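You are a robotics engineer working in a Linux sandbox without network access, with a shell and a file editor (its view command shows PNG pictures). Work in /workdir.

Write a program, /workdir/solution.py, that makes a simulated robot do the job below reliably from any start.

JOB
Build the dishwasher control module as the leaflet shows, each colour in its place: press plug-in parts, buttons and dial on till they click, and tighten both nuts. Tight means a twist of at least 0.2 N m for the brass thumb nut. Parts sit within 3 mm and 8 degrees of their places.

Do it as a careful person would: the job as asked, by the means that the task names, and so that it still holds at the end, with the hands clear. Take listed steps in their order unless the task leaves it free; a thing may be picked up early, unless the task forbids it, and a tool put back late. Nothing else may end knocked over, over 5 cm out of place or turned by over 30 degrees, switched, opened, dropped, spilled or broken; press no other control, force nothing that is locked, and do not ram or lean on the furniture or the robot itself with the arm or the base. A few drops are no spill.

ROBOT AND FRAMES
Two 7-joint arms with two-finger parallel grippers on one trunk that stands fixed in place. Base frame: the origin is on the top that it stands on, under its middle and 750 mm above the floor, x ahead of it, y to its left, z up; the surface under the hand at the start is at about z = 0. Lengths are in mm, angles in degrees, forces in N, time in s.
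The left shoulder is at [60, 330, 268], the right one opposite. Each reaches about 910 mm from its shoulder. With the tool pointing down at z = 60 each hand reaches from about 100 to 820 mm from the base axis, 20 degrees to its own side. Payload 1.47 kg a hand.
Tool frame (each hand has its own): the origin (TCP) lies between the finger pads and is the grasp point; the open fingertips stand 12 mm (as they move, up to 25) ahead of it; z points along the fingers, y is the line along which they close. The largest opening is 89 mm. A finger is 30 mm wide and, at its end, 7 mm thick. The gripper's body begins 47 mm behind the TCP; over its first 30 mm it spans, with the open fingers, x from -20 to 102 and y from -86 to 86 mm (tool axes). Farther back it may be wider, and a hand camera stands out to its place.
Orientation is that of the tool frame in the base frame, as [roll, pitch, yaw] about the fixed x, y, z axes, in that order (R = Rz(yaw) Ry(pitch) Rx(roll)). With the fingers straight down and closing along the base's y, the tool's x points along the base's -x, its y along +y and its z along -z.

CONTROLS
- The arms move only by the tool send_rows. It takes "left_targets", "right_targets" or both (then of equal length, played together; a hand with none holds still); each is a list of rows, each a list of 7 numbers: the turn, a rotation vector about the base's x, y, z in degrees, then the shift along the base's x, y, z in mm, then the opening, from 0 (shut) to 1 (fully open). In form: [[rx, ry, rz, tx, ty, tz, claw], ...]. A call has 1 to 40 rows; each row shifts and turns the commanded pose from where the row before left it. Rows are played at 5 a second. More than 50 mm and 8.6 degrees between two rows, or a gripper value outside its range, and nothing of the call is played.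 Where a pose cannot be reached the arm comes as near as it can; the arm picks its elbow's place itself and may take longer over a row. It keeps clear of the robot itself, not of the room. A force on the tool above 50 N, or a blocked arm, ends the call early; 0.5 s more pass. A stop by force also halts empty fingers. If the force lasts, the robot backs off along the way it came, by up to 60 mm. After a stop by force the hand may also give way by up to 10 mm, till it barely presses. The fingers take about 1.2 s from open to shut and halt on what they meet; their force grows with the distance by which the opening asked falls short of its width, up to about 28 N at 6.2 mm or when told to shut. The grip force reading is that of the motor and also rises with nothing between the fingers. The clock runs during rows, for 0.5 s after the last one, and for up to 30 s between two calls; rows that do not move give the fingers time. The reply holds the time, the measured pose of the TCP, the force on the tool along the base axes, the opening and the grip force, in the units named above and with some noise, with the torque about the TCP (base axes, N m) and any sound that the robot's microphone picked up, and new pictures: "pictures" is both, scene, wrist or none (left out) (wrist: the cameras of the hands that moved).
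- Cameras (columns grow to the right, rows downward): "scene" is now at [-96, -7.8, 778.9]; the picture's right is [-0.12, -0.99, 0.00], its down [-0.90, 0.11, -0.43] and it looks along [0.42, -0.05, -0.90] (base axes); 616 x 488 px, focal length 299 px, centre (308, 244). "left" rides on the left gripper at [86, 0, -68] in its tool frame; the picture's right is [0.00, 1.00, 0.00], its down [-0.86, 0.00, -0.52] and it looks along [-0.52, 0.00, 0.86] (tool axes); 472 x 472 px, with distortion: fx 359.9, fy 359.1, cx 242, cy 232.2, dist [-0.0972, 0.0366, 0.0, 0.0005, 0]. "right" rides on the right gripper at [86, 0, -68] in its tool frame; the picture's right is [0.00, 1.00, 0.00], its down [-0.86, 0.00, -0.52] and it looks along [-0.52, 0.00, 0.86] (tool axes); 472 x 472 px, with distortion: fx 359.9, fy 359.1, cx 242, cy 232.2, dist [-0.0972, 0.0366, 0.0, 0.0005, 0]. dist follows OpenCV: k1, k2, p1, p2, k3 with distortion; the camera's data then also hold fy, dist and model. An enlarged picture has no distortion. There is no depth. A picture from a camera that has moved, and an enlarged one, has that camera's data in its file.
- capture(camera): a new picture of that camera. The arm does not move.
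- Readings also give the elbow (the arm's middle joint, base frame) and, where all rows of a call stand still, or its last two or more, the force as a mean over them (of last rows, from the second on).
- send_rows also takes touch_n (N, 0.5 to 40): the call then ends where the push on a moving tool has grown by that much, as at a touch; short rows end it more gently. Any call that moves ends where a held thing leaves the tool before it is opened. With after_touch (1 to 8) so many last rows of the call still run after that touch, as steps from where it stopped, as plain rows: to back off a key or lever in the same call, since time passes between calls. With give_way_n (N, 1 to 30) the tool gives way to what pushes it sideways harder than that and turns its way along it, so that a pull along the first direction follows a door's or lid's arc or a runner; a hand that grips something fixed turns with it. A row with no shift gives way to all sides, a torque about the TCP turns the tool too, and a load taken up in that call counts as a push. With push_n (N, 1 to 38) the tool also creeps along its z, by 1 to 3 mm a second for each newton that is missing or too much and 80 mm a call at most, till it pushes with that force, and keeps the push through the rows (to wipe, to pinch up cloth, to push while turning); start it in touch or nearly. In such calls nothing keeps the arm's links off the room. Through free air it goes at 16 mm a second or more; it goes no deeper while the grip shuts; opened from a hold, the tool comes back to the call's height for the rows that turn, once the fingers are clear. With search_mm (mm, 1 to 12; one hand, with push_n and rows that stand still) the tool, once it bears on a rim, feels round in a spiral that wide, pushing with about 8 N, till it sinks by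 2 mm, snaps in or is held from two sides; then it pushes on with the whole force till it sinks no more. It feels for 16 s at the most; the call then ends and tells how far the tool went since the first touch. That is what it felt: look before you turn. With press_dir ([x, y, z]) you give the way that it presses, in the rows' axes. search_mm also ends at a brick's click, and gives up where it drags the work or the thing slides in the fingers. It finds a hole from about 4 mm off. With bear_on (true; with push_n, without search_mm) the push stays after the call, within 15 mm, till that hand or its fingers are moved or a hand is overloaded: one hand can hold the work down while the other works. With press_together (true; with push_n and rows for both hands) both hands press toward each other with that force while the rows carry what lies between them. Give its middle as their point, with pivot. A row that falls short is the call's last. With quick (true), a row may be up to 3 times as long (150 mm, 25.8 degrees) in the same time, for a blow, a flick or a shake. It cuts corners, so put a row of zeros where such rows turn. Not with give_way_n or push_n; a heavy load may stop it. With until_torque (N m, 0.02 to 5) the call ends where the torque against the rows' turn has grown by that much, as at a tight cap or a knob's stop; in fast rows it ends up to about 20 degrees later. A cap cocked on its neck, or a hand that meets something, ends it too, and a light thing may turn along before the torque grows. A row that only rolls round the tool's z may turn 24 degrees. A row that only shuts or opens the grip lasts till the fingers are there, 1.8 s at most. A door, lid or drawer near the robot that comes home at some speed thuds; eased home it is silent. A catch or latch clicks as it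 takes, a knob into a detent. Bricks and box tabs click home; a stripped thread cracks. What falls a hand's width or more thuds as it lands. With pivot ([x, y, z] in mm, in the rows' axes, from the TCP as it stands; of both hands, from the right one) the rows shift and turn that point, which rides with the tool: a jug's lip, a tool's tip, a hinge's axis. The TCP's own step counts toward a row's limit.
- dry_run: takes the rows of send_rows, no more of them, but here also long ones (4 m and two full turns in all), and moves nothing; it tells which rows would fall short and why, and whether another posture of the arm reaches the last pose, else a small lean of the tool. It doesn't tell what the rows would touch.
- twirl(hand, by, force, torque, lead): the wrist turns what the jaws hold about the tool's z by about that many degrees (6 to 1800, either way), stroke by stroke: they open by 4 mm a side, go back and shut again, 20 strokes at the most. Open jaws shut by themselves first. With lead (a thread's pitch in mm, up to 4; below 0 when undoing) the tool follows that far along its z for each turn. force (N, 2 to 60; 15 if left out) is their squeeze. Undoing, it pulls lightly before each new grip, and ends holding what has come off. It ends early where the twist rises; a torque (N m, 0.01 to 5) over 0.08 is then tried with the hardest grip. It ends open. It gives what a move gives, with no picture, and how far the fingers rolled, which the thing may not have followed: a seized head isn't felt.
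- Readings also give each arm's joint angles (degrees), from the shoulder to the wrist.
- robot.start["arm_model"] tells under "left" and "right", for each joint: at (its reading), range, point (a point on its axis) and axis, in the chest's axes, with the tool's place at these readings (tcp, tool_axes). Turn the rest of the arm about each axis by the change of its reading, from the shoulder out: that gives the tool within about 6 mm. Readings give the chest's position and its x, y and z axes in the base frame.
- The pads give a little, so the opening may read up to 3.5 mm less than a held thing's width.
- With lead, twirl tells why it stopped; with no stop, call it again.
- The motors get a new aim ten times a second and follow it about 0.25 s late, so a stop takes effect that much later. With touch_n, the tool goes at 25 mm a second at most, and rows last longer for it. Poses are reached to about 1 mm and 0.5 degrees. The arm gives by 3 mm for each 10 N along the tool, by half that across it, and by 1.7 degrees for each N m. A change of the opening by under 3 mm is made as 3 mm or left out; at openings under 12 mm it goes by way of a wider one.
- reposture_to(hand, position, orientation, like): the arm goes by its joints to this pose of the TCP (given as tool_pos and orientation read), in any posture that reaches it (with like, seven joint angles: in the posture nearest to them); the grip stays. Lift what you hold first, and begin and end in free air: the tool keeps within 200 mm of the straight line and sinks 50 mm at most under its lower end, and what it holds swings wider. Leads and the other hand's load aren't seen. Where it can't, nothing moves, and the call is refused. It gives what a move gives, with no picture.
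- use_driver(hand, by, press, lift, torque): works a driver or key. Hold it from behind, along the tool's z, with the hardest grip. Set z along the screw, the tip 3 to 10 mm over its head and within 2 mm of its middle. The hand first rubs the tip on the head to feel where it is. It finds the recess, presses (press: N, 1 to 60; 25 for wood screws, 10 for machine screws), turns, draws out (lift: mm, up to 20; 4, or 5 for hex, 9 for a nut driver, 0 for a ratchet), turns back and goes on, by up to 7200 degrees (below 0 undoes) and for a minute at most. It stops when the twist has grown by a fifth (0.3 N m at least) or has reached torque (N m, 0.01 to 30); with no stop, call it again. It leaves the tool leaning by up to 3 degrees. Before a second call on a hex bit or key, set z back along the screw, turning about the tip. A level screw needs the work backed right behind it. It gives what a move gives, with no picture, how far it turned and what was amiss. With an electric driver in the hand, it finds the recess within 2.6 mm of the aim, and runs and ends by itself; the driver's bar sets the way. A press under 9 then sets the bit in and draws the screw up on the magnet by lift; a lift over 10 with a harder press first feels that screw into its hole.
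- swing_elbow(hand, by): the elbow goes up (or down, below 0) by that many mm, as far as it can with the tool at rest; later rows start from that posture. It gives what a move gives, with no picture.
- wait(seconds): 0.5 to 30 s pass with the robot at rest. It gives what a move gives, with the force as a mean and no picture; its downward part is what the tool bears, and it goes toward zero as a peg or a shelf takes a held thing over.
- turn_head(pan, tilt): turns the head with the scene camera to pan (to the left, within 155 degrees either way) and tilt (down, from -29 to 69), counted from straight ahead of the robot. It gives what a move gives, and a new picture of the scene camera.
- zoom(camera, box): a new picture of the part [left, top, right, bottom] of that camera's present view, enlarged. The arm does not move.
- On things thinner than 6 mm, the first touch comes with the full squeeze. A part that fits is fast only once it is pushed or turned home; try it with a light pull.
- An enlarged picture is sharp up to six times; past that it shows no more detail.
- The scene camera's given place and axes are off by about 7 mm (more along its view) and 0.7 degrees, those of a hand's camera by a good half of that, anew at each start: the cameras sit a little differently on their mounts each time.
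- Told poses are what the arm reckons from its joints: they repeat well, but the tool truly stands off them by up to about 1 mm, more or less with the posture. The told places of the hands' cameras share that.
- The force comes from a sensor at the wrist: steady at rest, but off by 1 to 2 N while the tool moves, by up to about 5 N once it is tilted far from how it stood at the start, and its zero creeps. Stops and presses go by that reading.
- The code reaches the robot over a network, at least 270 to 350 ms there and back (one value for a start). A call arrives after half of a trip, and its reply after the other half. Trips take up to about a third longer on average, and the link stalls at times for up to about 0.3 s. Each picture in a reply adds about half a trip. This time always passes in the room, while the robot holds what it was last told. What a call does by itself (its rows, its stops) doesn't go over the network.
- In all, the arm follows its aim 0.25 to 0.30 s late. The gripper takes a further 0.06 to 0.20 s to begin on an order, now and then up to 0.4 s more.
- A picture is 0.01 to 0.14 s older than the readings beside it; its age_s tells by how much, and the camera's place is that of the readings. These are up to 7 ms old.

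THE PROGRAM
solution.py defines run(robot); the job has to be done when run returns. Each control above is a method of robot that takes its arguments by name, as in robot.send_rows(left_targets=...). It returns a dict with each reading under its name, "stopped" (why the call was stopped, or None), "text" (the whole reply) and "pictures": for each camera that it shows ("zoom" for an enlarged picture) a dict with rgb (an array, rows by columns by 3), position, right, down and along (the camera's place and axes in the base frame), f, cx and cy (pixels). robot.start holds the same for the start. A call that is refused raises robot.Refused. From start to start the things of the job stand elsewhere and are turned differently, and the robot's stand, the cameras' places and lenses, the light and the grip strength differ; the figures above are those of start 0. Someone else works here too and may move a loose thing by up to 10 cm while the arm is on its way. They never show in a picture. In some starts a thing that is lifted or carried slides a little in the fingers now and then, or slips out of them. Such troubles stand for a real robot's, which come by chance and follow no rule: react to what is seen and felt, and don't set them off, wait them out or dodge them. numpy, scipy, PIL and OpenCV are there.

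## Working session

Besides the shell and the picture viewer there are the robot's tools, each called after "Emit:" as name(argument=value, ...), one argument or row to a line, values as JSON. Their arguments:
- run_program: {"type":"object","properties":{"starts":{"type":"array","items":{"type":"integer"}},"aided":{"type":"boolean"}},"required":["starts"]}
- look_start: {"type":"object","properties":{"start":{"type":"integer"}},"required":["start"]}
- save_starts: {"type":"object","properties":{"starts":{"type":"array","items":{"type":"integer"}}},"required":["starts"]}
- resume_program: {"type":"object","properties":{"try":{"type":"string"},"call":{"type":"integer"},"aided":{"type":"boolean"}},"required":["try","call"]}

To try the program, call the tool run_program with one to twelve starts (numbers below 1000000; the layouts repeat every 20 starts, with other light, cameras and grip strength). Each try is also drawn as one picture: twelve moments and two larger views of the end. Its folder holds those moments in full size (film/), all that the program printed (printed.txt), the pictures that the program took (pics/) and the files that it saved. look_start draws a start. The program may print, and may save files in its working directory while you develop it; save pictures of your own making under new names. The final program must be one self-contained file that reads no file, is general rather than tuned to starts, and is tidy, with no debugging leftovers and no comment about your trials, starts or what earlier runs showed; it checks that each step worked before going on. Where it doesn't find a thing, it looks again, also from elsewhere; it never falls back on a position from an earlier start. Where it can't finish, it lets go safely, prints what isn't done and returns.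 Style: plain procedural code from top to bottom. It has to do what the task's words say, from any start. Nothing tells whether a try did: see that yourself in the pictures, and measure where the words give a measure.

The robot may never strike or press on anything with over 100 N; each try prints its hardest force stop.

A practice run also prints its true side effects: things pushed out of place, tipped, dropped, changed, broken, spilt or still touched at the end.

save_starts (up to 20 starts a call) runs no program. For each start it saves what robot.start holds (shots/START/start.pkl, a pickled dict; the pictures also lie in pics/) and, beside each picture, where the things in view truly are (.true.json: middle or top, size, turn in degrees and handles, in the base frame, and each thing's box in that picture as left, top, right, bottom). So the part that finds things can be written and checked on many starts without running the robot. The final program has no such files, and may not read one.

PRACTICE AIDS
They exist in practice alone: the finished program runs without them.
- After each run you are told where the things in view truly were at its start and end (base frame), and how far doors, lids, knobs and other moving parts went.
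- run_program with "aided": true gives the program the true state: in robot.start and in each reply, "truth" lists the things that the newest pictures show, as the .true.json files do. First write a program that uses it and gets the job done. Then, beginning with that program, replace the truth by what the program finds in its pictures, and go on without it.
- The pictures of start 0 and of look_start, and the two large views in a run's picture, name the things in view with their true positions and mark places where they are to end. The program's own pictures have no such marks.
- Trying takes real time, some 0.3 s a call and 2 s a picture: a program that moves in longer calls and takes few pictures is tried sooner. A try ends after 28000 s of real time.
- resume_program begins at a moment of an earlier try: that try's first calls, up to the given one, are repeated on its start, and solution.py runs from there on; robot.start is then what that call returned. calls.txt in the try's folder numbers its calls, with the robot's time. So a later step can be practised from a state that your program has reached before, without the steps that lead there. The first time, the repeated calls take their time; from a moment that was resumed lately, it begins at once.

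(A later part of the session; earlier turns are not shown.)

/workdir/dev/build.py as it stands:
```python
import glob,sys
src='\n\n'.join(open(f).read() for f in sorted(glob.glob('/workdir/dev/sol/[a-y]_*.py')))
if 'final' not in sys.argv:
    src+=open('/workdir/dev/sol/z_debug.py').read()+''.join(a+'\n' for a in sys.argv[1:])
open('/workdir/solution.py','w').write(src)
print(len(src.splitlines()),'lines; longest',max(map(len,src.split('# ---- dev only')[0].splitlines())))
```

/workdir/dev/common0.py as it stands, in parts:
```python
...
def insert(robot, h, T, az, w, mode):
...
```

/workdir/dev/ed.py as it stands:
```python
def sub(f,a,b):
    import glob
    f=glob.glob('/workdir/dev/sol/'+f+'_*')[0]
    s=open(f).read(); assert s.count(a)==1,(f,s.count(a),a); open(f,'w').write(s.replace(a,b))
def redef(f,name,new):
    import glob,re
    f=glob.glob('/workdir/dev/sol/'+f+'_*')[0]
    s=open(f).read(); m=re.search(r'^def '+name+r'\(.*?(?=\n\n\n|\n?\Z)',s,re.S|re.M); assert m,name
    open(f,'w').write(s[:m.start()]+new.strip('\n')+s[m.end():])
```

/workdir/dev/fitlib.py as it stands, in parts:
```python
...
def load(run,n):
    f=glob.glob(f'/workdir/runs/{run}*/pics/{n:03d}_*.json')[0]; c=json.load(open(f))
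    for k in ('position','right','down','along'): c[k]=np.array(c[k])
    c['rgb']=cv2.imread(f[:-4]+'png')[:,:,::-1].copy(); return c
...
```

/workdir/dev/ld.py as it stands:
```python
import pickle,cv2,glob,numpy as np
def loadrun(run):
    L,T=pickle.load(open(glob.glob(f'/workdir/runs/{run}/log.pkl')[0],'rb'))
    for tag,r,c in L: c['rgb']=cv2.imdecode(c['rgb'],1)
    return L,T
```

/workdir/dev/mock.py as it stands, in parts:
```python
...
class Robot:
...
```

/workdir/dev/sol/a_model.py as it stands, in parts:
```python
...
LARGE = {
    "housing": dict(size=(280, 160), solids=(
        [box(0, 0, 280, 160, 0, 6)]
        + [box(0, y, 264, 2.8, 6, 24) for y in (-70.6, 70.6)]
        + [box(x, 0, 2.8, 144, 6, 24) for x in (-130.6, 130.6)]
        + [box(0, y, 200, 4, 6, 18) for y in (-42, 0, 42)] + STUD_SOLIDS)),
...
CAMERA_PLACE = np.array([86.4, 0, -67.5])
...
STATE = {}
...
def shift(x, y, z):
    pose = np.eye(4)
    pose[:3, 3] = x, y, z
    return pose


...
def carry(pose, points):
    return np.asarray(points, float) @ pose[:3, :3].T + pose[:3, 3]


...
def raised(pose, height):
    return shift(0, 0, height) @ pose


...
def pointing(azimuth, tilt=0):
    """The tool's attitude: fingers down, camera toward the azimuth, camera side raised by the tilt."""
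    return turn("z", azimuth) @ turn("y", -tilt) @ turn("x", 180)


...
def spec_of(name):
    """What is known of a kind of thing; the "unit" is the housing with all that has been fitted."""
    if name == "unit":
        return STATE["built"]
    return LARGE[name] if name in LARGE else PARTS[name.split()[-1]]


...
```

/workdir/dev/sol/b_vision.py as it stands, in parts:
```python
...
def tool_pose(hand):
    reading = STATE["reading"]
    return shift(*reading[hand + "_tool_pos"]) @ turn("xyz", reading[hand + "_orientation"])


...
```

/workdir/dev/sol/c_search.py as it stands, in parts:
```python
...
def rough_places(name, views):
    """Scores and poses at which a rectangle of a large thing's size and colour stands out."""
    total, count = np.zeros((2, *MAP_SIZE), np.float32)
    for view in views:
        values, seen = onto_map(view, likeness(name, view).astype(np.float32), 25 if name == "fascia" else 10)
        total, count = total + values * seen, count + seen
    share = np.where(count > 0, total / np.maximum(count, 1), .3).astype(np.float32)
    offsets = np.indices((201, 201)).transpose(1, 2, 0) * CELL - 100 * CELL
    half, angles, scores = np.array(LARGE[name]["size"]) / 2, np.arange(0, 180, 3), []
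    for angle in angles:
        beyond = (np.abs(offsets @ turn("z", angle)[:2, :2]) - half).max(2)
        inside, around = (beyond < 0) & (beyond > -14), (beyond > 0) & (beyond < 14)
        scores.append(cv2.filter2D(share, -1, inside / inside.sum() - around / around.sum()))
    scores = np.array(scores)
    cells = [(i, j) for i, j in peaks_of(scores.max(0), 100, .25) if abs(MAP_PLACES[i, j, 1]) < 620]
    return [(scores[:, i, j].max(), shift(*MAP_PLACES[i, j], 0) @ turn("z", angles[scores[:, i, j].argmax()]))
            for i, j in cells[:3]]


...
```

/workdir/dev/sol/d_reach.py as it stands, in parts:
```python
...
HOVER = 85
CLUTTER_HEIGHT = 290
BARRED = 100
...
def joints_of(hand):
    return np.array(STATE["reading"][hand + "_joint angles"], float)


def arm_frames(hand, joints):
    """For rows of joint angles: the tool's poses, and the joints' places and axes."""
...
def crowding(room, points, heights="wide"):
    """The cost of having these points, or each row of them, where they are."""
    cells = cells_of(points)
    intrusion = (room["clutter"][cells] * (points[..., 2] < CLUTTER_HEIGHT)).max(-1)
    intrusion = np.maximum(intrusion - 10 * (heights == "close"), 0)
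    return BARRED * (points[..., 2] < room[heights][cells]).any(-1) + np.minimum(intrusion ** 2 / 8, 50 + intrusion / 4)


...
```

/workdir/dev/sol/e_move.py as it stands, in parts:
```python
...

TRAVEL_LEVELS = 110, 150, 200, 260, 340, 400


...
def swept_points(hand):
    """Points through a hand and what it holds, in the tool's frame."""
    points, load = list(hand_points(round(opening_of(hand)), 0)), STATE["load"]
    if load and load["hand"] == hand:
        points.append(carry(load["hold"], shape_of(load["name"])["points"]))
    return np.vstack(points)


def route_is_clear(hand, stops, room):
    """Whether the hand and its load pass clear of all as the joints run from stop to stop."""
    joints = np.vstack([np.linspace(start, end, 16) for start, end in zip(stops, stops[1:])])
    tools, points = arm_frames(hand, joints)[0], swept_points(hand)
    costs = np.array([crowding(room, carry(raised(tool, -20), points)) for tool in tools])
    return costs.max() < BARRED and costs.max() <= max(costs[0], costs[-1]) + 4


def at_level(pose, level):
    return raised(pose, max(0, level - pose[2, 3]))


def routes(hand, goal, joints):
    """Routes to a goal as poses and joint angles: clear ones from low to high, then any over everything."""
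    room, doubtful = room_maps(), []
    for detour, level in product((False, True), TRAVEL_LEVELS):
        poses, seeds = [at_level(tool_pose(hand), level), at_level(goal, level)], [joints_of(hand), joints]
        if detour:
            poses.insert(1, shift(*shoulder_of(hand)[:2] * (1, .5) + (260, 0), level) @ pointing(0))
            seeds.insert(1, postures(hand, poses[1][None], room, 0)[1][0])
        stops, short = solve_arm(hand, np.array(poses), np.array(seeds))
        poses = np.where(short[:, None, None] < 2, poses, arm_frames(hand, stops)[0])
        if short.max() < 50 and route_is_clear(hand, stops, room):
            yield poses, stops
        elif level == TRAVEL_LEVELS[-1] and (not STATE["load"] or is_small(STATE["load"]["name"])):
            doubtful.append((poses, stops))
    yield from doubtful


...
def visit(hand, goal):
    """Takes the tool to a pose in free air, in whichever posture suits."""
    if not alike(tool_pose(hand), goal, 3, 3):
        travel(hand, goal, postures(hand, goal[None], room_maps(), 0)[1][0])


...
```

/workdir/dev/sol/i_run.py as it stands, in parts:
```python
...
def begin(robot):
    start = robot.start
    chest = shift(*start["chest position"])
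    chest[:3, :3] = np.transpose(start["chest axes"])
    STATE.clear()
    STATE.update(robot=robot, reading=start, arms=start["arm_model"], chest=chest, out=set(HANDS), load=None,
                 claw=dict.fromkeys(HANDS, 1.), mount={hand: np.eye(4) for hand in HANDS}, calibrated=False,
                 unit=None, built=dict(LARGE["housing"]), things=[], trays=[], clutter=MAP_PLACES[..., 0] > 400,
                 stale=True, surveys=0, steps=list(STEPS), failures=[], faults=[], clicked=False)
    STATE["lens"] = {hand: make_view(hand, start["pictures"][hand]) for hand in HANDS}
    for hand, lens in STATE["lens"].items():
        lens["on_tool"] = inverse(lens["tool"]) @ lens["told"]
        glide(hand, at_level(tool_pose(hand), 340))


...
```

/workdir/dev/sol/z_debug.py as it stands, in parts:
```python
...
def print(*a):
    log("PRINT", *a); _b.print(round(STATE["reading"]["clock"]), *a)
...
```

```bash
cd /workdir && head -20 runs/013_start4/log.txt | cut -c1-330; cat runs/013_start0/log.txt | head -20 | cut -c1-250; cat dev/ed.py; cat dev/off.py
```

```text
    1.2 #1 l send 2  [186.2 709.9 339.6] az180 t0.0 F[0.1, 0.1, 0.1] Tz0.0 o 88.8  
    3.1 #2 r send 5  [ 549.  -329.8  339.7] az180 t0.0 F[-0.2, 0.1, 0.0] Tz0.0 o 88.8  
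    3.1 == ROUND ('board', 0, 0, 18)
    6.6 #3 l repo 0  [229.5 659.3 340.2] az60 t0.2 j[-64. -21.   1. 120.   0.  81.  -3.] like[-63. -21.   0. 119.   0.  82.  -3.] o 88.8  
    8.4 #4 r send 4  [ 548.1 -331.   346.7] az180 t0.3 F[0.1, 0.1, 0.1] Tz-0.01 o 88.8  STOP stopped in row 2 (right hand): the arm was blocked (hand on something outsi
    9.9 #5 r repo 0  [ 549.3 -332.7  344.9] az179 t0.3 j[ -70.   43.  103.   92.  -42.   98. -148.] like[ 50. -52.   1. 137. -21.  77.  52.] o 88.8  STOP stopped (right hand): the arm was blocked; the commanded pose is now the me
    9.9 PRINT Setback: the right hand was stopped on its way
    9.9 == ROUND ('board', 0, 0, 18)
   11.5 #6 r send 4  [ 546.8 -333.7  345.3] az179 t0.8 F[0.0, 0.0, 0.1] Tz-0.01 o 88.8  STOP stopped in row 2 (right hand): the arm was blocked (hand on something outsi
   12.9 #7 r repo 0  [ 546.6 -334.1  344.9] az177 t0.9 j[ -70.   42.  103.   92.  -42.   99. -147.] like[ 67. -45.   2. 132. -25.  82.  69.] o 88.8  STOP stopped (right hand): the arm was blocked (hand on something outside); the 
   12.9 PRINT Setback: the right hand was stopped on its way
   12.9 == ROUND ('board', 0, 0, 18)
   14.9 #8 r send 4  [ 543.7 -336.1  345. ] az177 t1.5 F[0.2, 0.0, 0.3] Tz0.0 o 88.8  STOP stopped in row 2 (right hand): the arm was blocked (hand on something outsi
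   16.2 #9 r repo 0  [ 543.6 -336.6  344.4] az177 t1.7 j[ -70.   42.  102.   91.  -42.  100. -147.] like[ 31. -54.   1. 139. -14.  71.  33.] o 88.8  STOP stopped (right hand): the arm was blocked; the commanded pose is now the me
   16.2 PRINT Setback: the right hand was stopped on its way
   16.2 == ROUND ('board', 0, 0, 18)
   17.9 #10 r send 4  [ 540.4 -338.1  345. ] az177 t2.3 F[0.1, 0.1, 0.1] Tz0.0 o 88.8  STOP stopped in row 2 (right hand): the arm was blocked (hand on something outsi
   19.2 #11 r repo 0  [ 539.1 -337.3  343.6] az177 t2.7 j[ -70.   42.  102.   91.  -41.  100. -147.] like[ 50. -52.   1. 137. -21.  77.  52.] o 88.8  STOP stopped (right hand): the arm was blocked; the commanded pose is now the me
   19.2 PRINT Setback: the right hand was stopped on its way
   19.2 == ROUND ('board', 0, 0, 18)
    1.4 #1 l send 3  [419.3 330.6 339.6] az180 t-0.1 F[0.2, 0.1, -0.1] Tz-0.01 o 88.7  
    2.8 #2 r send 3  [ 478.3 -114.9  340.3] az180 t-0.0 F[0.0, -0.3, 0.0] Tz0.02 o 88.7  
    2.8 == ROUND ('board', 0, 0, 18)
    7.3 #3 l repo 0  [229.6 660.2 339.7] az60 t-0.1 j[-64. -21.   1. 119.   1.  82.  -4.] like[-63. -21.  -0. 119.  -0.  82.  -3.] o 88.7  
   12.5 #4 r repo 0  [ 300.4 -159.8  320.2] az0 t27.9 j[ 47. -55.   2. 152. -20.  66.  54.] like[ 49. -55.   1. 152. -22.  67.  56.] o 88.7  
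   12.5 #5 capture right
   15.7 #6 r repo 0  [ 300.4 -379.9  319.7] az0 t27.9 j[-18. -74.  -1. 159.   8.  69. -20.] like[-19. -75.  -1. 159.   9.  69. -21.] o 88.7  
   15.7 #7 capture right
   18.5 #8 r repo 0  [ 300.3 -600.3  319.5] az-0 t28.0 j[-59. -36.  -3. 140.  26.  64. -70.] like[-62. -36.  -0. 140.  27.  64. -72.] o 88.7  
   18.5 #9 capture right
   21.7 #10 r repo 0  [ 230.3 -660.   340.3] az-60 t-0.2 j[-65. -21.   2. 119.   1.  82.  -3.] like[-63. -21.  -0. 119.  -0.  82.  -3.] o 88.7  
   23.8 #11 l repo 0  [300.5 500.1 319.8] az-0 t28.1 j[-47. -56.  -2. 152.  21.  66. -54.] like[-49. -55.  -1. 152.  22.  67. -56.] o 88.7  
   23.8 #12 capture left
   27.0 #13 l repo 0  [300.6 269.5 319.7] az0 t28.1 j[ 23. -74.   0. 159. -11.  69.  25.] like[ 22. -74.   1. 159. -11.  69.  24.] o 88.7  
   27.0 #14 capture left
   30.4 #15 l repo 0  [300.7  60.6 320.1] az0 t27.8 j[ 59. -36.   3. 140. -25.  64.  70.] like[ 62. -36.   0. 140. -27.  64.  72.] o 88.7  
   30.4 #16 capture left
   30.4 Traceback (most recent call last):
  File "solution.py", line 1769, in run
    try: _run(robot)
def sub(f,a,b):
    import glob
    f=glob.glob('/workdir/dev/sol/'+f+'_*')[0]
    s=open(f).read(); assert s.count(a)==1,(f,s.count(a),a); open(f,'w').write(s.replace(a,b))
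def redef(f,name,new):
    import glob,re
    f=glob.glob('/workdir/dev/sol/'+f+'_*')[0]
    s=open(f).read(); m=re.search(r'^def '+name+r'\(.*?(?=\n\n\n|\n?\Z)',s,re.S|re.M); assert m,name
    open(f,'w').write(s[:m.start()]+new.strip('\n')+s[m.end():])
import sys,glob,time,pickle; sys.path.insert(0,'/workdir/dev')
for f in sorted(glob.glob('/workdir/dev/sol/[a-y]_*.py')): exec(compile(open(f).read(),f,'exec'))
from ld import loadrun; from sheet import sheet
np.set_printoptions(precision=2,suppress=True,linewidth=200)
def reset(): STATE.update(mount={h:np.eye(4) for h in HANDS},things=[],trays=[])
def V(r,c):
    STATE['reading']=r
    h=min(HANDS,key=lambda h:np.linalg.norm(np.array(r[h+'_tool_pos'])-c['position']))
    return make_view(h,c)
def draw(v,shape,pose,txt='',k=1):
    im=cv2.resize(v['rgb'][:,:,::-1].astype(np.uint8),None,fx=k,fy=k); P,_=visible_edges(v,shape,pose)
    for u,w in (project(v,carry(pose,P))+.5)*k-.5: cv2.circle(im,(int(u*16),int(w*16)),18,(255,0,255),-1,cv2.LINE_AA,4)
    cv2.putText(im,txt,(5,24),0,.8,(0,0,255),2); return im
def tw(T): return np.r_[T[:3,3],Rotation.from_matrix(T[:3,:3]).as_rotvec(degrees=True)]
ALL=sorted({n for n,*_ in PLUG_INS+NUTS+KNOBS})
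def setup(s,L,fast=True):
    M=pickle.load(open('/workdir/dev/mounts.pkl','rb')); STATE['mount']=M[s]
    import os
    f=f'/workdir/dev/cache/{s}.pkl'; os.makedirs('/workdir/dev/cache',exist_ok=True)
    if not os.path.exists(f):
        vs=[V(r,c) for tag,r,c in L if tag=='survey']; D={}
        D['trays']=[fit_large('tray',vs,g,3)[1] for sc,g in rough_places('tray',vs) if sc>.45]
        for n in ('housing','board','fascia'):
            D[n]=max(((sc*q,p) for sc,g in rough_places(n,vs) for q,p in [fit_large(n,vs,shift(0,0,8*(n!='housing'))@g,12)]),key=lambda e:e[0])[1]
        pickle.dump(D,open(f,'wb'))
    D=pickle.load(open(f,'rb')); STATE['trays']=D['trays']; return D
```

View /workdir/runs/013_start4/film.png

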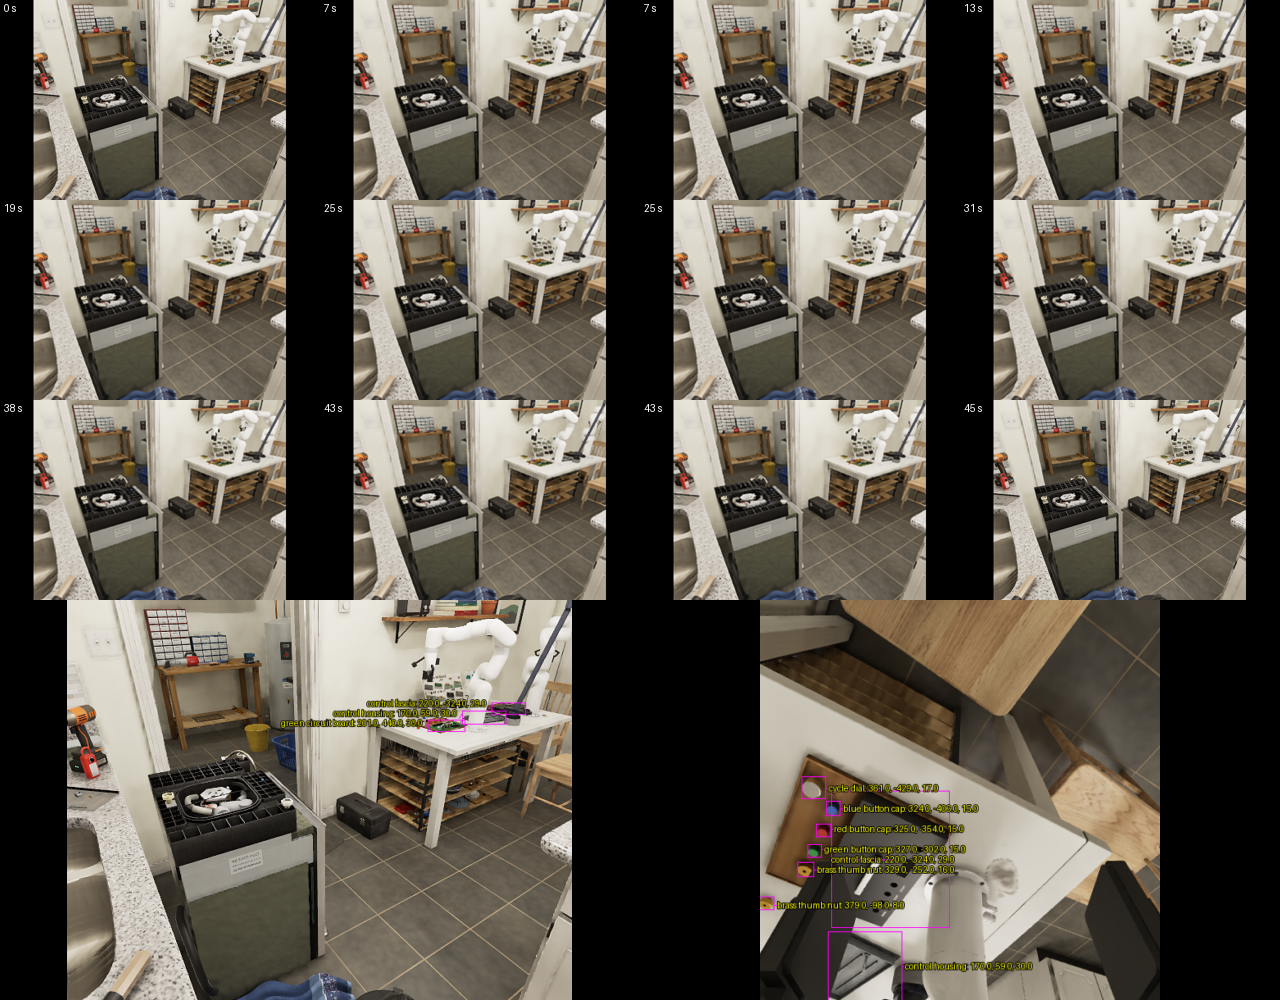

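```bash
cd /workdir && sed -n 5p runs/013_start4/log.txt; ls runs/013_start4 runs/013_start4/film; cat runs/013_start4/calls.txt | head -8 | cut -c1-400; ls shots | head -30; ls shots/4 shots/4/*
```

```text
    8.4 #4 r send 4  [ 548.1 -331.   346.7] az180 t0.3 F[0.1, 0.1, 0.1] Tz-0.01 o 88.8  STOP stopped in row 2 (right hand): the arm was blocked (hand on something outsi
runs/013_start4:
calls.txt
film
film.png
log.txt
pics
printed.txt
solution.py

runs/013_start4/film:
00_0s.png
01_7s.png
02_7s.png
03_13s.png
04_19s.png
05_25s.png
06_25s.png
07_31s.png
08_38s.png
09_43s.png
10_43s.png
11_45s.png
1 1.2 s send_rows
2 3.1 s send_rows
3 6.6 s reposture_to
4 8.4 s send_rows
5 9.9 s reposture_to
6 11.5 s send_rows
7 12.9 s reposture_to
8 14.9 s send_rows
0
1
10
11
12
13
14
15
16
17
18
19
2
3
4
5
6
7
8
9
shots/4/start.pkl

shots/4:
pics
start.pkl

shots/4/pics:
000_left.json
000_left.png
000_left.true.json
000_right.json
000_right.png
000_right.true.json
000_scene.json
000_scene.png
000_scene.true.json
```

```bash
cd /workdir && python3 -c "
import cv2,numpy as np
a=cv2.imread('runs/013_start4/film/03_13s.png'); print(a.shape)
h,w=a.shape[:2]
b=cv2.resize(a[:h//2,w//2:],None,fx=3,fy=3,interpolation=cv2.INTER_CUBIC); cv2.imwrite('dev/s1.png',b)
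"; cat runs/013_start4/printed.txt | head -3; python3 - <<'E'
import pickle,json
for s in range(20):
    d=pickle.load(open(f'/workdir/shots/{s}/start.pkl','rb'))
    print(s,d['left_tool_pos'],d['left_joint angles'],d['right_tool_pos'],d['right_joint angles'])
E
```

```text
(400, 640, 3)
10 Setback: the right hand was stopped on its way
13 Setback: the right hand was stopped on its way
16 Setback: the right hand was stopped on its way
0 [419.4, 330.4, 260.9] [-52.6, -32.9, 43.4, 132.7, 22.9, 73.7, 159.1] [478.2, -114.9, 284.9] [22.8, -1.6, 4.4, 109.3, 0.1, 72.3, -152.8]
1 [370.3, 278.1, 339.3] [66.1, -44.3, -37.1, 126.3, -24.9, 91.5, -142.9] [457.9, -68.6, 269.6] [29.4, -0.2, 4.0, 110.2, 0.0, 69.9, -146.7]
2 [381.2, 263.2, 314.7] [79.5, -49.5, -44.8, 127.8, -32.4, 91.6, -134.3] [387.9, -52.2, 300.8] [35.7, -9.6, 4.2, 115.3, 0.8, 74.3, -140.4]
3 [377.4, 268.8, 323.1] [33.5, -32.1, -16.9, 129.2, -9.0, 81.9, -159.8] [379.0, -100.3, 294.5] [48.4, -16.8, -11.0, 122.9, -3.4, 73.8, -141.3]
4 [186.2, 710.1, 331.7] [-73.8, -15.3, 1.9, 115.7, 0.5, 79.6, 107.9] [549.3, -329.9, 215.9] [-73.6, 51.1, 96.9, 109.8, -51.1, 82.9, -143.9]
5 [382.0, 262.9, 307.1] [68.9, -42.9, -40.7, 129.9, -26.5, 85.7, -141.0] [377.3, -105.0, 300.6] [54.4, -18.3, -16.4, 122.7, -5.3, 74.9, -139.9]
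6 [510.3, 338.8, 266.0] [-91.4, 32.8, 105.6, 114.4, -32.4, 77.6, -155.2] [451.8, -101.6, 280.3] [25.8, -4.7, 4.3, 113.5, 0.3, 71.2, -150.0]
7 [439.5, 309.2, 286.6] [66.2, -33.3, -50.3, 125.1, -25.5, 78.9, -153.7] [388.4, -47.6, 298.1] [36.5, -8.9, 3.8, 115.0, 0.6, 73.9, -139.8]
8 [368.6, 280.6, 325.7] [63.4, -44.4, -36.5, 129.1, -24.6, 89.2, -144.1] [452.1, -100.1, 258.2] [26.0, -3.9, 4.3, 116.4, 0.3, 67.6, -149.8]
9 [371.8, 411.8, 336.9] [-44.0, -33.3, 21.3, 126.9, 11.5, 84.6, 153.0] [461.7, -29.0, 296.2] [28.2, 4.5, 9.0, 100.5, -0.7, 75.1, -142.7]
10 [395.6, 239.8, 275.3] [80.0, -44.0, -48.8, 131.5, -31.9, 82.2, -134.6] [382.4, -84.3, 332.7] [45.9, -14.4, -7.4, 114.7, -1.9, 79.7, -141.0]
11 [413.1, 208.8, 268.2] [37.6, -21.0, -16.3, 130.3, -6.1, 70.0, -155.6] [371.6, -123.3, 318.3] [63.3, -22.9, -24.4, 122.3, -9.4, 78.8, -137.6]
12 [378.0, 351.6, 343.7] [73.6, -56.7, -44.1, 123.1, -36.5, 101.6, -142.9] [460.6, -43.5, 259.2] [-0.8, 4.1, 37.5, 107.9, -2.8, 68.9, -142.4]
13 [460.7, 270.2, 251.1] [83.5, -34.3, -62.4, 125.2, -31.3, 74.8, -145.1] [377.5, -105.2, 330.5] [48.6, -17.9, -11.2, 117.9, -3.5, 79.6, -141.4]
14 [339.9, 525.3, 348.8] [-54.3, -27.4, 14.6, 122.1, 6.8, 84.7, 138.2] [384.2, 75.7, 316.5] [46.6, 7.9, 5.2, 92.8, -0.7, 79.3, -128.1]
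15 [413.5, 207.7, 293.3] [38.1, -21.3, -16.2, 126.4, -6.0, 74.2, -155.4] [366.1, -139.2, 349.3] [59.3, -24.8, -21.3, 119.1, -8.8, 84.2, -139.3]
16 [380.9, 262.8, 346.7] [66.3, -39.9, -36.9, 123.4, -22.7, 90.5, -143.8] [455.4, -82.8, 260.1] [27.9, -1.8, 4.1, 113.6, 0.1, 68.1, -148.1]
17 [387.8, 253.2, 322.8] [66.8, -38.6, -38.5, 126.4, -22.9, 86.0, -143.4] [523.3, -23.1, 265.7] [12.5, 16.9, 24.9, 90.9, -7.3, 73.8, -141.6]
18 [413.4, 337.7, 257.1] [-55.0, -34.9, 44.1, 134.0, 24.4, 74.2, 156.4] [389.7, -37.5, 334.8] [37.6, -7.4, 3.7, 107.5, 0.5, 79.9, -138.8]
19 [368.3, 280.5, 349.4] [52.1, -38.7, -29.1, 125.5, -17.6, 89.6, -151.2] [375.8, -110.5, 349.4] [48.7, -18.5, -11.5, 115.3, -3.6, 82.8, -141.7]
```

View /workdir/dev/s1.png

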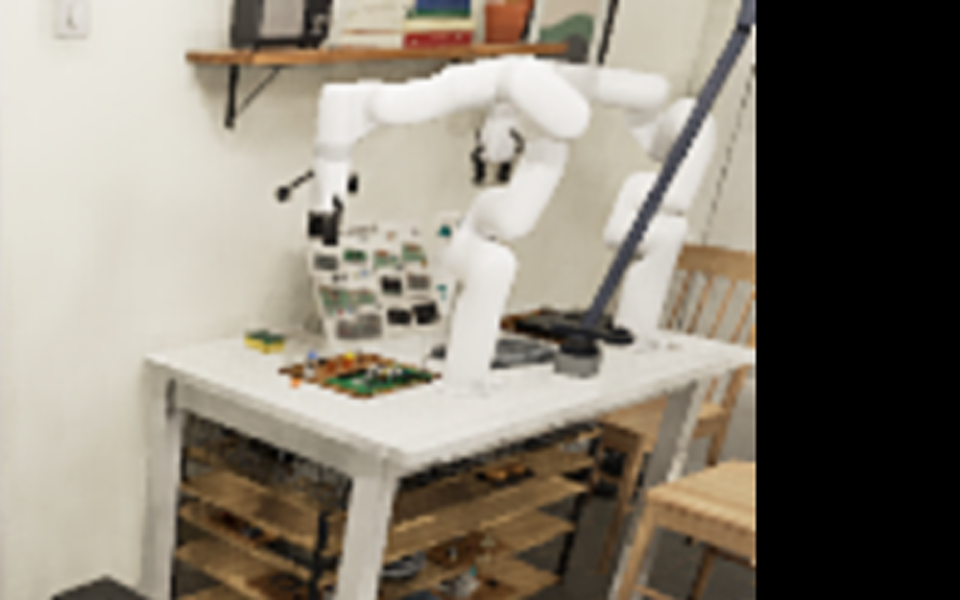

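```bash
cd /workdir && cat > solution.py <<'E'
import pickle
def run(robot):
    out=[]
    for pan in (-25,25):
        r=robot.turn_head(pan=pan,tilt=12)
        out.append(r["pictures"]["scene"])
    pickle.dump(out,open("scene.pkl","wb"))
E
cat dev/mock.py | head -60
```

```text
# planner-only mock: real survey pictures for the clutter, true poses for the things, ideal kinematics
import sys,glob,time,pickle,json; sys.path.insert(0,'/workdir/dev')
for f in sorted(glob.glob('/workdir/dev/sol/[a-y]_*.py')): exec(compile(open(f).read(),f,'exec'))
from ld import loadrun
np.set_printoptions(precision=0,suppress=True,linewidth=200)
def nm(n):
    for k in ('relay','fuse','buzzer','display','nut','dial'):
        if k in n: return k
    if 'plug' in n: return n.split()[0]+' plug'
    if 'cap' in n: return n.split()[0]+' cap'
class Robot:
    class Refused(Exception): pass
    def __init__(s,start): s.start=start; s.r=dict(start); s.n=Counter()
    def put(s,h,T,q):
        q,short=solve_arm(h,T[None],np.array([q],float)); T=arm_frames(h,q)[0][0]
        s.r=dict(s.r); s.r[h+'_tool_pos']=T[:3,3]; s.r[h+'_orientation']=Rotation.from_matrix(T[:3,:3]).as_euler('xyz',degrees=True); s.r[h+'_joint angles']=q[0]; s.r['stopped']=None; return s.r
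    def reposture_to(s,hand,position,orientation,like):
        s.n['repost']+=1; s.n[f'z{int(position[2]//50*50)}']+=1; return s.put(hand,shift(*position)@turn('xyz',orientation),like)
    def send_rows(s,left_targets=None,right_targets=None,**k):
        h='left' if left_targets else 'right'; T=tool_pose(h); s.n['rows']+=1
        for row in left_targets or right_targets: T=nudged(T,np.r_[row[3:6],row[:3]],np.eye(3))
        s.r[h+'_opening']=max(row[6]*88.7,W[0])
        return s.put(h,T,joints_of(h))
W=[0]
_take=take
def take(g):
    W[0]=g['width']; _take(g); print('  ',g['thing']['name'],g['hand'],g['aim'],f"c{g['cost']:.0f} gap{g['gap']}",g['tool'][:3,3],f"az{azimuth_of(g['tool']):.0f} t{tilt_of(g['tool']):.0f}",joints_of(g['hand'])) if g['aim']!='fit' or g['cost']>8 or not is_small(g['thing']['name']) else 0
_psd=plan_setting_down
def plan_setting_down(l):
    g=_psd(l); print('      down',f"c{g['cost']:.0f}",g['tool'][:3,3],f"az{azimuth_of(g['tool']):.0f} t{tilt_of(g['tool']):.0f}",g['joints']); return g
def look_again(*a): pass
def measure_unit(hand,az): visit(hand, looking_at(STATE["unit"][:3, 3], az, 15, 340) @ shift(20, 0, 0))
def take_stock(): raise KeyboardInterrupt
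def fit(step):
    h=STATE['load']['hand']; a=carry_to_seat(step); go(h,seated_tool(step,a))
    if step[0]=='nut':
        w=joints_of(h)[6]*STATE["arms"][h]["axis"][0][2]; print('   nut',h,tool_pose(h)[:3,3],[clear_roll(h,tool_pose(h),w,k,room_maps()) for k in (1,-1)],joints_of(h))
    let_go(3); add_to_unit(step); lift(h,HOVER)
lay_in=screw_on=press_in=fit
for s in map(int,sys.argv[1:]):
    t0=time.time(); print('start',s)
    R=Robot(pickle.load(open(f'/workdir/shots/{s}/start.pkl','rb'))); begin(R)
    L,T=loadrun(f'012_start{s}'); D=pickle.load(open(f'/workdir/dev/cache/{s}.pkl','rb')); STATE['mount']=pickle.load(open('/workdir/dev/mounts.pkl','rb'))[s]
    keep=STATE['reading']; vs=[]
    for tag,r,c in L:
        if tag=='survey': STATE['reading']=r; vs.append(make_view(min(HANDS,key=lambda h:np.linalg.norm(np.array(r[h+'_tool_pos'])-c['position'])),c))
    STATE['reading']=keep
    STATE.update(unit=D['housing'],trays=[dict(name='tray',pose=p) for p in D['trays']],things=[dict(name=n,pose=D[n]) for n in('board','fascia')],stale=False)
    STATE['clutter']=clutter_map(vs,grown(height_map(STATE['things']+STATE['trays']+[dict(name='unit',pose=STATE['unit'])]),16)>0)
    for t in T:
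        if 'centre' in t and nm(t['name']) and max(t.get('size',[99]))<50:
            n=nm(t['name']); P=shift(*t['centre'])@turn('z',t['yaw'])
            if t['tilt']>45: P=P@turn('x',90)
            else: P=P@turn('x',t['tilt'])
            STATE['things'].append(dict(name=n,pose=settled(n,P) if t['tilt']<5 or t['tilt']>85 else P))
    for thing in STATE["things"]: STATE["clutter"] &= grown(height_map([thing]), 22) == 0
    for place in (np.zeros(2), *map(shoulder_of, HANDS)): STATE["clutter"] &= distances_from(place) > 150
    if missing_names(): print('missing',missing_names())
    k=0
    while STATE['steps'] and k<45:
```

Emit:
run_program(
  starts=[0,4],
)

```text
start 0: the program ran to its end; ended at 4 s after 2 calls; force stops 0; side effects: none; picture: runs/014_start0/film.png
truly, at the start (base frame, mm): control housing middle [261.0, -117.0, 30.0], turned 144.0 degrees; green circuit board middle [251.0, 290.0, 30.0], turned -90.0 degrees; control fascia middle [276.0, -477.0, 29.0], turned -88.0 degrees; plug-in relay middle [421.0, 462.0, 8.0], turned 74.0 degrees; plug-in relay middle [349.0, 342.0, 19.0], turned -90.0 degrees; plug-in relay middle [349.0, 290.0, 19.0], turned -90.0 degrees; round board fuse middle [344.0, 224.0, 14.0], turned -179.0 degrees; round board fuse middle [349.0, 186.0, 17.0], turned -90.0 degrees; timer display middle [364.0, 474.0, 11.0], turned -47.0 degrees; board buzzer middle [397.0, 320.0, 17.0], turned -90.0 degrees; white coding plug middle [397.0, 182.0, 17.0], turned -90.0 degrees; blue coding plug middle [157.0, 270.0, 6.0], turned -89.0 degrees; yellow coding plug middle [399.0, 239.0, 14.0], turned 139.0 degrees; brass thumb nut middle [420.0, -376.0, 16.0], turned -88.0 degrees; brass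 thumb nut middle [377.0, -441.0, 16.0], turned -90.0 degrees; blue button cap middle [384.0, -600.0, 15.0], turned 21.0 degrees
truly, at the end (base frame, mm): control housing middle [261.0, -117.0, 30.0], turned 144.0 degrees; green circuit board middle [251.0, 290.0, 30.0], turned -90.0 degrees; plug-in relay middle [421.0, 462.0, 8.0], turned 74.0 degrees; plug-in relay middle [349.0, 342.0, 19.0], turned -90.0 degrees; plug-in relay middle [349.0, 290.0, 19.0], turned -90.0 degrees; round board fuse middle [344.0, 224.0, 14.0], turned -179.0 degrees; round board fuse middle [349.0, 186.0, 17.0], turned -90.0 degrees; timer display middle [364.0, 474.0, 11.0], turned -47.0 degrees; board buzzer middle [397.0, 320.0, 17.0], turned -90.0 degrees; white coding plug middle [397.0, 182.0, 17.0], turned -90.0 degrees; yellow coding plug middle [399.0, 239.0, 14.0], turned 139.0 degrees; white button cap middle [362.0, -305.0, 7.0], turned 177.0 degrees; green button cap middle [413.0, -305.0, 7.0], turned 32.0 degrees; control module leaflet middle [600.0, -42.0, 133.0], turned -88.0 degrees; relay parts board middle [305.0, 290.0, 6.0], turned -90.0 degrees; spray bottle middle [570.0, -342.0, 135.0], turned -2.0 degrees
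truly, parts that move: spray bottle trigger turns from 0 (shut) to 20 (open) degrees: -0 at the start, -0 to -0 on the way, -0 at the end

start 4: the program crashed; ended at 0 s after 1 calls; force stops 0; side effects: none; picture: runs/014_start4/film.png
truly, at the start (base frame, mm): control housing middle [170.0, 59.0, 30.0], turned 77.0 degrees; green circuit board middle [201.0, 440.0, 30.0], turned -90.0 degrees; control fascia middle [220.0, -324.0, 29.0], turned -92.0 degrees; plug-in relay middle [282.0, 624.0, 8.0], turned 126.0 degrees; plug-in relay middle [299.0, 492.0, 19.0], turned -90.0 degrees; plug-in relay middle [299.0, 440.0, 19.0], turned -90.0 degrees; timer display middle [315.0, 546.0, 19.0], turned -45.0 degrees; board buzzer middle [347.0, 470.0, 17.0], turned -90.0 degrees; blue coding plug middle [429.0, 413.0, 6.0], turned -32.0 degrees; yellow coding plug middle [347.0, 376.0, 17.0], turned -90.0 degrees; spray bottle middle [550.0, -188.0, 135.0], turned 4.0 degrees; carrot top middle [517.0, -352.0, 12.0], turned -176.0 degrees; lemon peel middle [542.0, -389.0, 13.0], turned 64.0 degrees; scrap saucer middle [520.0, -378.0, 10.0], turned -26.0 degrees; celery stub middle [500.0, -391.0, 12.0], turned -56.0 degrees; fascia parts board middle [266.0, -326.0, 6.0], turned -92.0 degrees
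truly, at the end (base frame, mm): control housing middle [170.0, 59.0, 30.0], turned 77.0 degrees; green circuit board middle [201.0, 440.0, 30.0], turned -90.0 degrees; control fascia middle [220.0, -324.0, 29.0], turned -92.0 degrees; plug-in relay middle [282.0, 624.0, 8.0], turned 126.0 degrees; plug-in relay middle [299.0, 492.0, 19.0], turned -90.0 degrees; plug-in relay middle [299.0, 440.0, 19.0], turned -90.0 degrees; timer display middle [315.0, 546.0, 19.0], turned -45.0 degrees; board buzzer middle [347.0, 470.0, 17.0], turned -90.0 degrees; blue coding plug middle [429.0, 413.0, 6.0], turned -32.0 degrees; yellow coding plug middle [347.0, 376.0, 17.0], turned -90.0 degrees; spray bottle middle [550.0, -188.0, 135.0], turned 4.0 degrees; carrot top middle [517.0, -352.0, 12.0], turned -176.0 degrees; lemon peel middle [542.0, -389.0, 13.0], turned 64.0 degrees; scrap saucer middle [520.0, -378.0, 10.0], turned -26.0 degrees; celery stub middle [500.0, -391.0, 12.0], turned -56.0 degrees; fascia parts board middle [266.0, -326.0, 6.0], turned -92.0 degrees
Traceback (most recent call last):
  File "solution.py", line 5, in run
    r=robot.turn_head(pan=pan,tilt=12)
Refused: no such method
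```

```bash
cd /workdir && python3 - <<'E'
import pickle,cv2,numpy as np
o=pickle.load(open('runs/014_start0/scene.pkl','rb'))
cv2.imwrite('dev/s1.png',np.hstack([c['rgb'][:,:,::-1] for c in o[::-1]]))
for c in o[::-1]: print({k:v for k,v in c.items() if k!='rgb'})
import sys; sys.path.insert(0,'dev')
exec(open('dev/off.py').read())
d=pickle.load(open('shots/4/start.pkl','rb'))
chest=shift(*d["chest position"]); chest[:3,:3]=np.transpose(d["chest axes"])
STATE.update(arms=d['arm_model'],chest=chest)
t,p,a=arm_frames('right',np.array([[-70,43,103,92,-42,98,-148.]])); print(t[0],p[0],a[0])
print(d['arm_model']['right']['range'])
E
```

```text
{'position': array([-68.2,  42.8, 860.9]), 'right': array([ 0.4226, -0.9063,  0.    ]), 'down': array([-0.1895, -0.0884, -0.9779]), 'along': array([ 0.8863,  0.4133, -0.2091]), 'f': 299.4, 'cx': 308.0, 'cy': 244.0, 'age_s': 0.114}
{'position': array([-68.2, -42.8, 860.9]), 'right': array([-0.4229, -0.9062,  0.    ]), 'down': array([-0.1896,  0.0885, -0.9779]), 'along': array([ 0.8861, -0.4136, -0.2092]), 'f': 299.4, 'cx': 308.0, 'cy': 244.0, 'age_s': 0.126}
[[  -1.      0.02   -0.01  547.59]
 [   0.02    1.     -0.   -328.06]
 [   0.01   -0.01   -1.    343.55]
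 [   0.      0.      0.      1.  ]] [[  59.8  -330.1   268.  ]
 [  59.8  -330.1   268.  ]
 [ 128.1  -517.92  482.28]
 [ 173.23 -492.25  490.39]
 [ 485.   -365.96  591.18]
 [ 485.   -365.96  591.18]
 [ 549.16 -327.3   493.34]] [[ 0.    0.    1.  ]
 [ 0.94  0.34  0.  ]
 [ 0.23 -0.64  0.73]
 [-0.46  0.59  0.66]
 [ 0.85  0.51  0.13]
 [-0.51  0.86  0.  ]
 [-0.01 -0.   -1.  ]]
[[-175.0, 175.0], [-116.0, 118.0], [-175.0, 175.0], [-3.0, 181.0], [-175.0, 175.0], [-95.0, 178.0], [-175.0, 175.0]]
```

View /workdir/dev/s1.png

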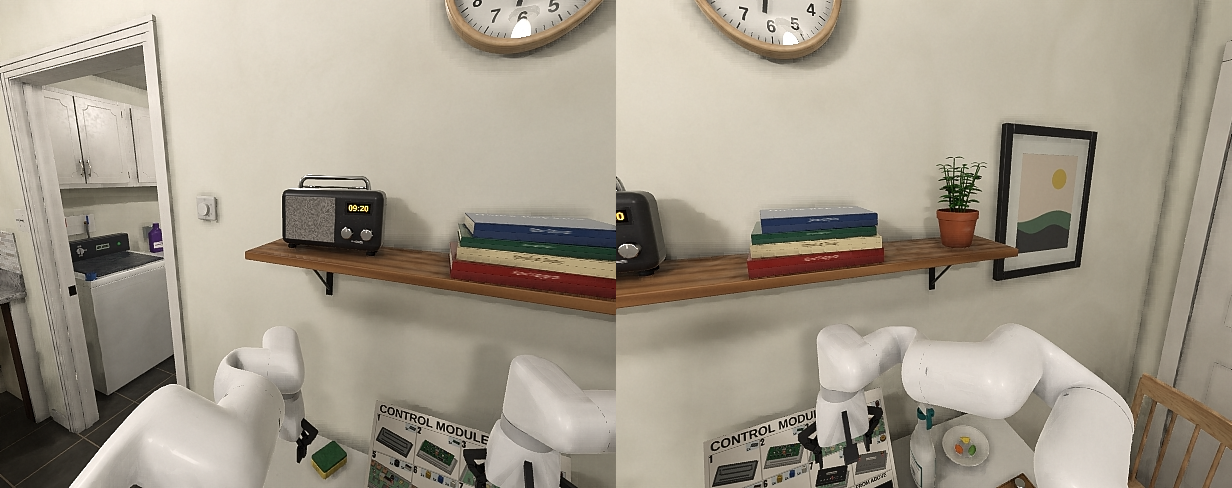

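```bash
cd /workdir && python3 - <<'E'
import sys; sys.path.insert(0,'dev')
from ed import *
sub('c','np.array(LARGE[name]["size"]) / 2, np.arange(0, 180, 3)','np.array(spec_of(name)["size"]) / 2, np.arange(0, 180, 3)')
sub('e','TRAVEL_LEVELS = 110, 150, 200, 260, 340, 400\n','TRAVEL_LEVELS = 110, 150, 200, 260, 400, 320\nSHELF_FRONT, SHELF_UNDERSIDE = 470, 635\n')
sub('d','CLUTTER_HEIGHT = 290','CLUTTER_HEIGHT = 280')
redef('e','route_is_clear','''
def route_is_clear(hand, stops, room):
    """Whether the arm and its load pass clear of all, the wall shelf too, as the joints run from stop to stop."""
    joints = np.vstack([np.linspace(start, end, 16) for start, end in zip(stops, stops[1:])])
    (tools, places, _), points = arm_frames(hand, joints), swept_points(hand)
    wrists = carry(tools[0], np.zeros(3)) * 0 + tools[:, :3, 3] - 250 * tools[:, :3, 2]
    places = np.concatenate([places, wrists[:, None]], 1)
    if ((places[..., 0] + 45 > SHELF_FRONT) & (places[..., 2] + 60 > SHELF_UNDERSIDE)).any():
        return False
    costs = np.array([crowding(room, carry(raised(tool, -20), points)) for tool in tools])
    return costs.max() < BARRED and costs.max() <= max(costs[0], costs[-1]) + 4
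'''.replace('carry(tools[0], np.zeros(3)) * 0 + ',''))
sub('i','at_level(tool_pose(hand), 340)','at_level(tool_pose(hand), 320)')
E
cat > dev/t20.py <<'E'
exec(open('/workdir/dev/mock.py').read().split('for s in map(int')[0])
_rp=Robot.reposture_to
def rp(s,hand,position,orientation,like):
    q0=joints_of(hand); r=_rp(s,hand,position,orientation,like)
    J=np.linspace(q0,joints_of(hand),40); T,P,_=arm_frames(hand,J); pts=np.array([carry(t,swept_points(hand)) for t in T]).reshape(-1,3)
    w=T[:,:3,3]-250*T[:,:3,2]; P=np.concatenate([P,w[:,None]],1).reshape(-1,3)
    print('   ',hand[0],np.array(position),'low x>430:',pts[pts[:,0]>430][:,2].min(initial=999).round(),'maxx',pts[:,0].max().round(),'high x>425:',P[P[:,0]>425][:,2].max(initial=0).round(),'x at z>575',P[P[:,2]>575][:,0].max(initial=0).round(),'minz',pts[:,2].min().round())
    return r
Robot.reposture_to=rp
for s in range(20):
    print('start',s); R=Robot(pickle.load(open(f'/workdir/shots/{s}/start.pkl','rb'))); begin(R)
    visit('right', shift(345, -160, 420) @ pointing(0, 28) @ shift(*-CAMERA_PLACE))
E
python3 dev/t20.py
```

```text
start 0
    l [230. 660. 340.] low x>430: 304.0 maxx 474.0 high x>425: 0.0 x at z>575 0.0 minz 304.0
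    r [ 300. -160.  320.] low x>430: 304.0 maxx 533.0 high x>425: 570.0 x at z>575 0.0 minz 304.0
start 1
    l [230. 660. 340.] low x>430: 999.0 maxx 425.0 high x>425: 0.0 x at z>575 370.0 minz 323.0
    r [ 300. -160.  320.] low x>430: 304.0 maxx 513.0 high x>425: 570.0 x at z>575 0.0 minz 304.0
start 2
    l [230. 660. 340.] low x>430: 398.0 maxx 436.0 high x>425: 0.0 x at z>575 0.0 minz 304.0
    r [ 300. -160.  320.] low x>430: 398.0 maxx 443.0 high x>425: 0.0 x at z>575 0.0 minz 304.0
start 3
    l [230. 660. 340.] low x>430: 401.0 maxx 433.0 high x>425: 0.0 x at z>575 0.0 minz 307.0
    r [ 300. -160.  320.] low x>430: 398.0 maxx 434.0 high x>425: 0.0 x at z>575 0.0 minz 304.0
start 4
    l [230. 660. 340.] low x>430: 999.0 maxx 241.0 high x>425: 0.0 x at z>575 186.0 minz 316.0
    r [ 300. -160.  320.] low x>430: 304.0 maxx 604.0 high x>425: 570.0 x at z>575 0.0 minz 304.0
start 5
    l [230. 660. 340.] low x>430: 398.0 maxx 437.0 high x>425: 0.0 x at z>575 0.0 minz 304.0
    r [ 300. -160.  320.] low x>430: 398.0 maxx 432.0 high x>425: 0.0 x at z>575 0.0 minz 304.0
start 6
    l [230. 660. 340.] low x>430: 304.0 maxx 565.0 high x>425: 570.0 x at z>575 0.0 minz 304.0
    r [ 300. -160.  320.] low x>430: 304.0 maxx 507.0 high x>425: 570.0 x at z>575 0.0 minz 304.0
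start 7
    l [230. 660. 340.] low x>430: 304.0 maxx 495.0 high x>425: 570.0 x at z>575 0.0 minz 304.0
    r [ 300. -160.  320.] low x>430: 398.0 maxx 443.0 high x>425: 0.0 x at z>575 0.0 minz 304.0
start 8
    l [230. 660. 340.] low x>430: 999.0 maxx 424.0 high x>425: 0.0 x at z>575 369.0 minz 310.0
    r [ 320. -165.  320.] low x>430: 304.0 maxx 507.0 high x>425: 570.0 x at z>575 0.0 minz 304.0
    r [ 300. -160.  320.] low x>430: 370.0 maxx 430.0 high x>425: 0.0 x at z>575 0.0 minz 304.0
start 9
    l [230. 660. 340.] low x>430: 999.0 maxx 427.0 high x>425: 0.0 x at z>575 372.0 minz 321.0
    r [ 300. -160.  320.] low x>430: 304.0 maxx 517.0 high x>425: 570.0 x at z>575 0.0 minz 304.0
start 10
    l [230. 660. 340.] low x>430: 398.0 maxx 450.0 high x>425: 0.0 x at z>575 0.0 minz 304.0
    r [ 300. -160.  320.] low x>430: 411.0 maxx 437.0 high x>425: 0.0 x at z>575 382.0 minz 317.0
start 11
    l [320. 165. 400.] low x>430: 418.0 maxx 468.0 high x>425: 0.0 x at z>575 413.0 minz 384.0
    l [230. 660. 400.] low x>430: 450.0 maxx 430.0 high x>425: 0.0 x at z>575 320.0 minz 384.0
    r [ 300. -160.  320.] low x>430: 999.0 maxx 427.0 high x>425: 0.0 x at z>575 0.0 minz 304.0
start 12
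    l [230. 660. 340.] low x>430: 422.0 maxx 433.0 high x>425: 0.0 x at z>575 378.0 minz 328.0
    r [ 300. -160.  320.] low x>430: 304.0 maxx 516.0 high x>425: 570.0 x at z>575 0.0 minz 304.0
start 13
    l [230. 660. 340.] low x>430: 304.0 maxx 516.0 high x>425: 570.0 x at z>575 0.0 minz 304.0
    r [ 300. -160.  320.] low x>430: 409.0 maxx 433.0 high x>425: 0.0 x at z>575 378.0 minz 315.0
start 14
    l [230. 660. 340.] low x>430: 999.0 maxx 395.0 high x>425: 0.0 x at z>575 340.0 minz 333.0
    r [ 300. -160.  320.] low x>430: 398.0 maxx 439.0 high x>425: 0.0 x at z>575 0.0 minz 304.0
start 15
    l [320. 165. 400.] low x>430: 418.0 maxx 468.0 high x>425: 0.0 x at z>575 413.0 minz 384.0
    l [230. 660. 400.] low x>430: 450.0 maxx 430.0 high x>425: 0.0 x at z>575 320.0 minz 384.0
    r [ 300. -160.  320.] low x>430: 999.0 maxx 421.0 high x>425: 0.0 x at z>575 366.0 minz 333.0
start 16
    l [230. 660. 340.] low x>430: 425.0 maxx 436.0 high x>425: 0.0 x at z>575 381.0 minz 331.0
    r [ 300. -160.  320.] low x>430: 304.0 maxx 510.0 high x>425: 570.0 x at z>575 0.0 minz 304.0
start 17
    l [230. 660. 340.] low x>430: 401.0 maxx 443.0 high x>425: 0.0 x at z>575 0.0 minz 307.0
    r [ 300. -160.  320.] low x>430: 304.0 maxx 578.0 high x>425: 570.0 x at z>575 0.0 minz 304.0
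start 18
    l [230. 660. 340.] low x>430: 338.0 maxx 468.0 high x>425: 0.0 x at z>575 0.0 minz 304.0
    r [ 300. -160.  320.] low x>430: 413.0 maxx 445.0 high x>425: 0.0 x at z>575 390.0 minz 319.0
start 19
    l [230. 660. 340.] low x>430: 999.0 maxx 424.0 high x>425: 0.0 x at z>575 369.0 minz 334.0
    r [ 300. -160.  320.] low x>430: 427.0 maxx 431.0 high x>425: 0.0 x at z>575 376.0 minz 334.0
```

```bash
cd /workdir && python3 - <<'E'
import sys; sys.path.insert(0,'dev')
from ed import *
sub('e','TRAVEL_LEVELS = 110, 150, 200, 260, 400, 320\n','OPEN_LEVEL = 320\nTRAVEL_LEVELS = 110, 150, 200, 260, OPEN_LEVEL, 400\n')
sub('e','level == TRAVEL_LEVELS[-1]','level == OPEN_LEVEL')
sub('i','at_level(tool_pose(hand), 320)','at_level(tool_pose(hand), OPEN_LEVEL)')
E
python3 dev/build.py "STOP_AT='fuse'"
```

```text
1778 lines; longest 121
```

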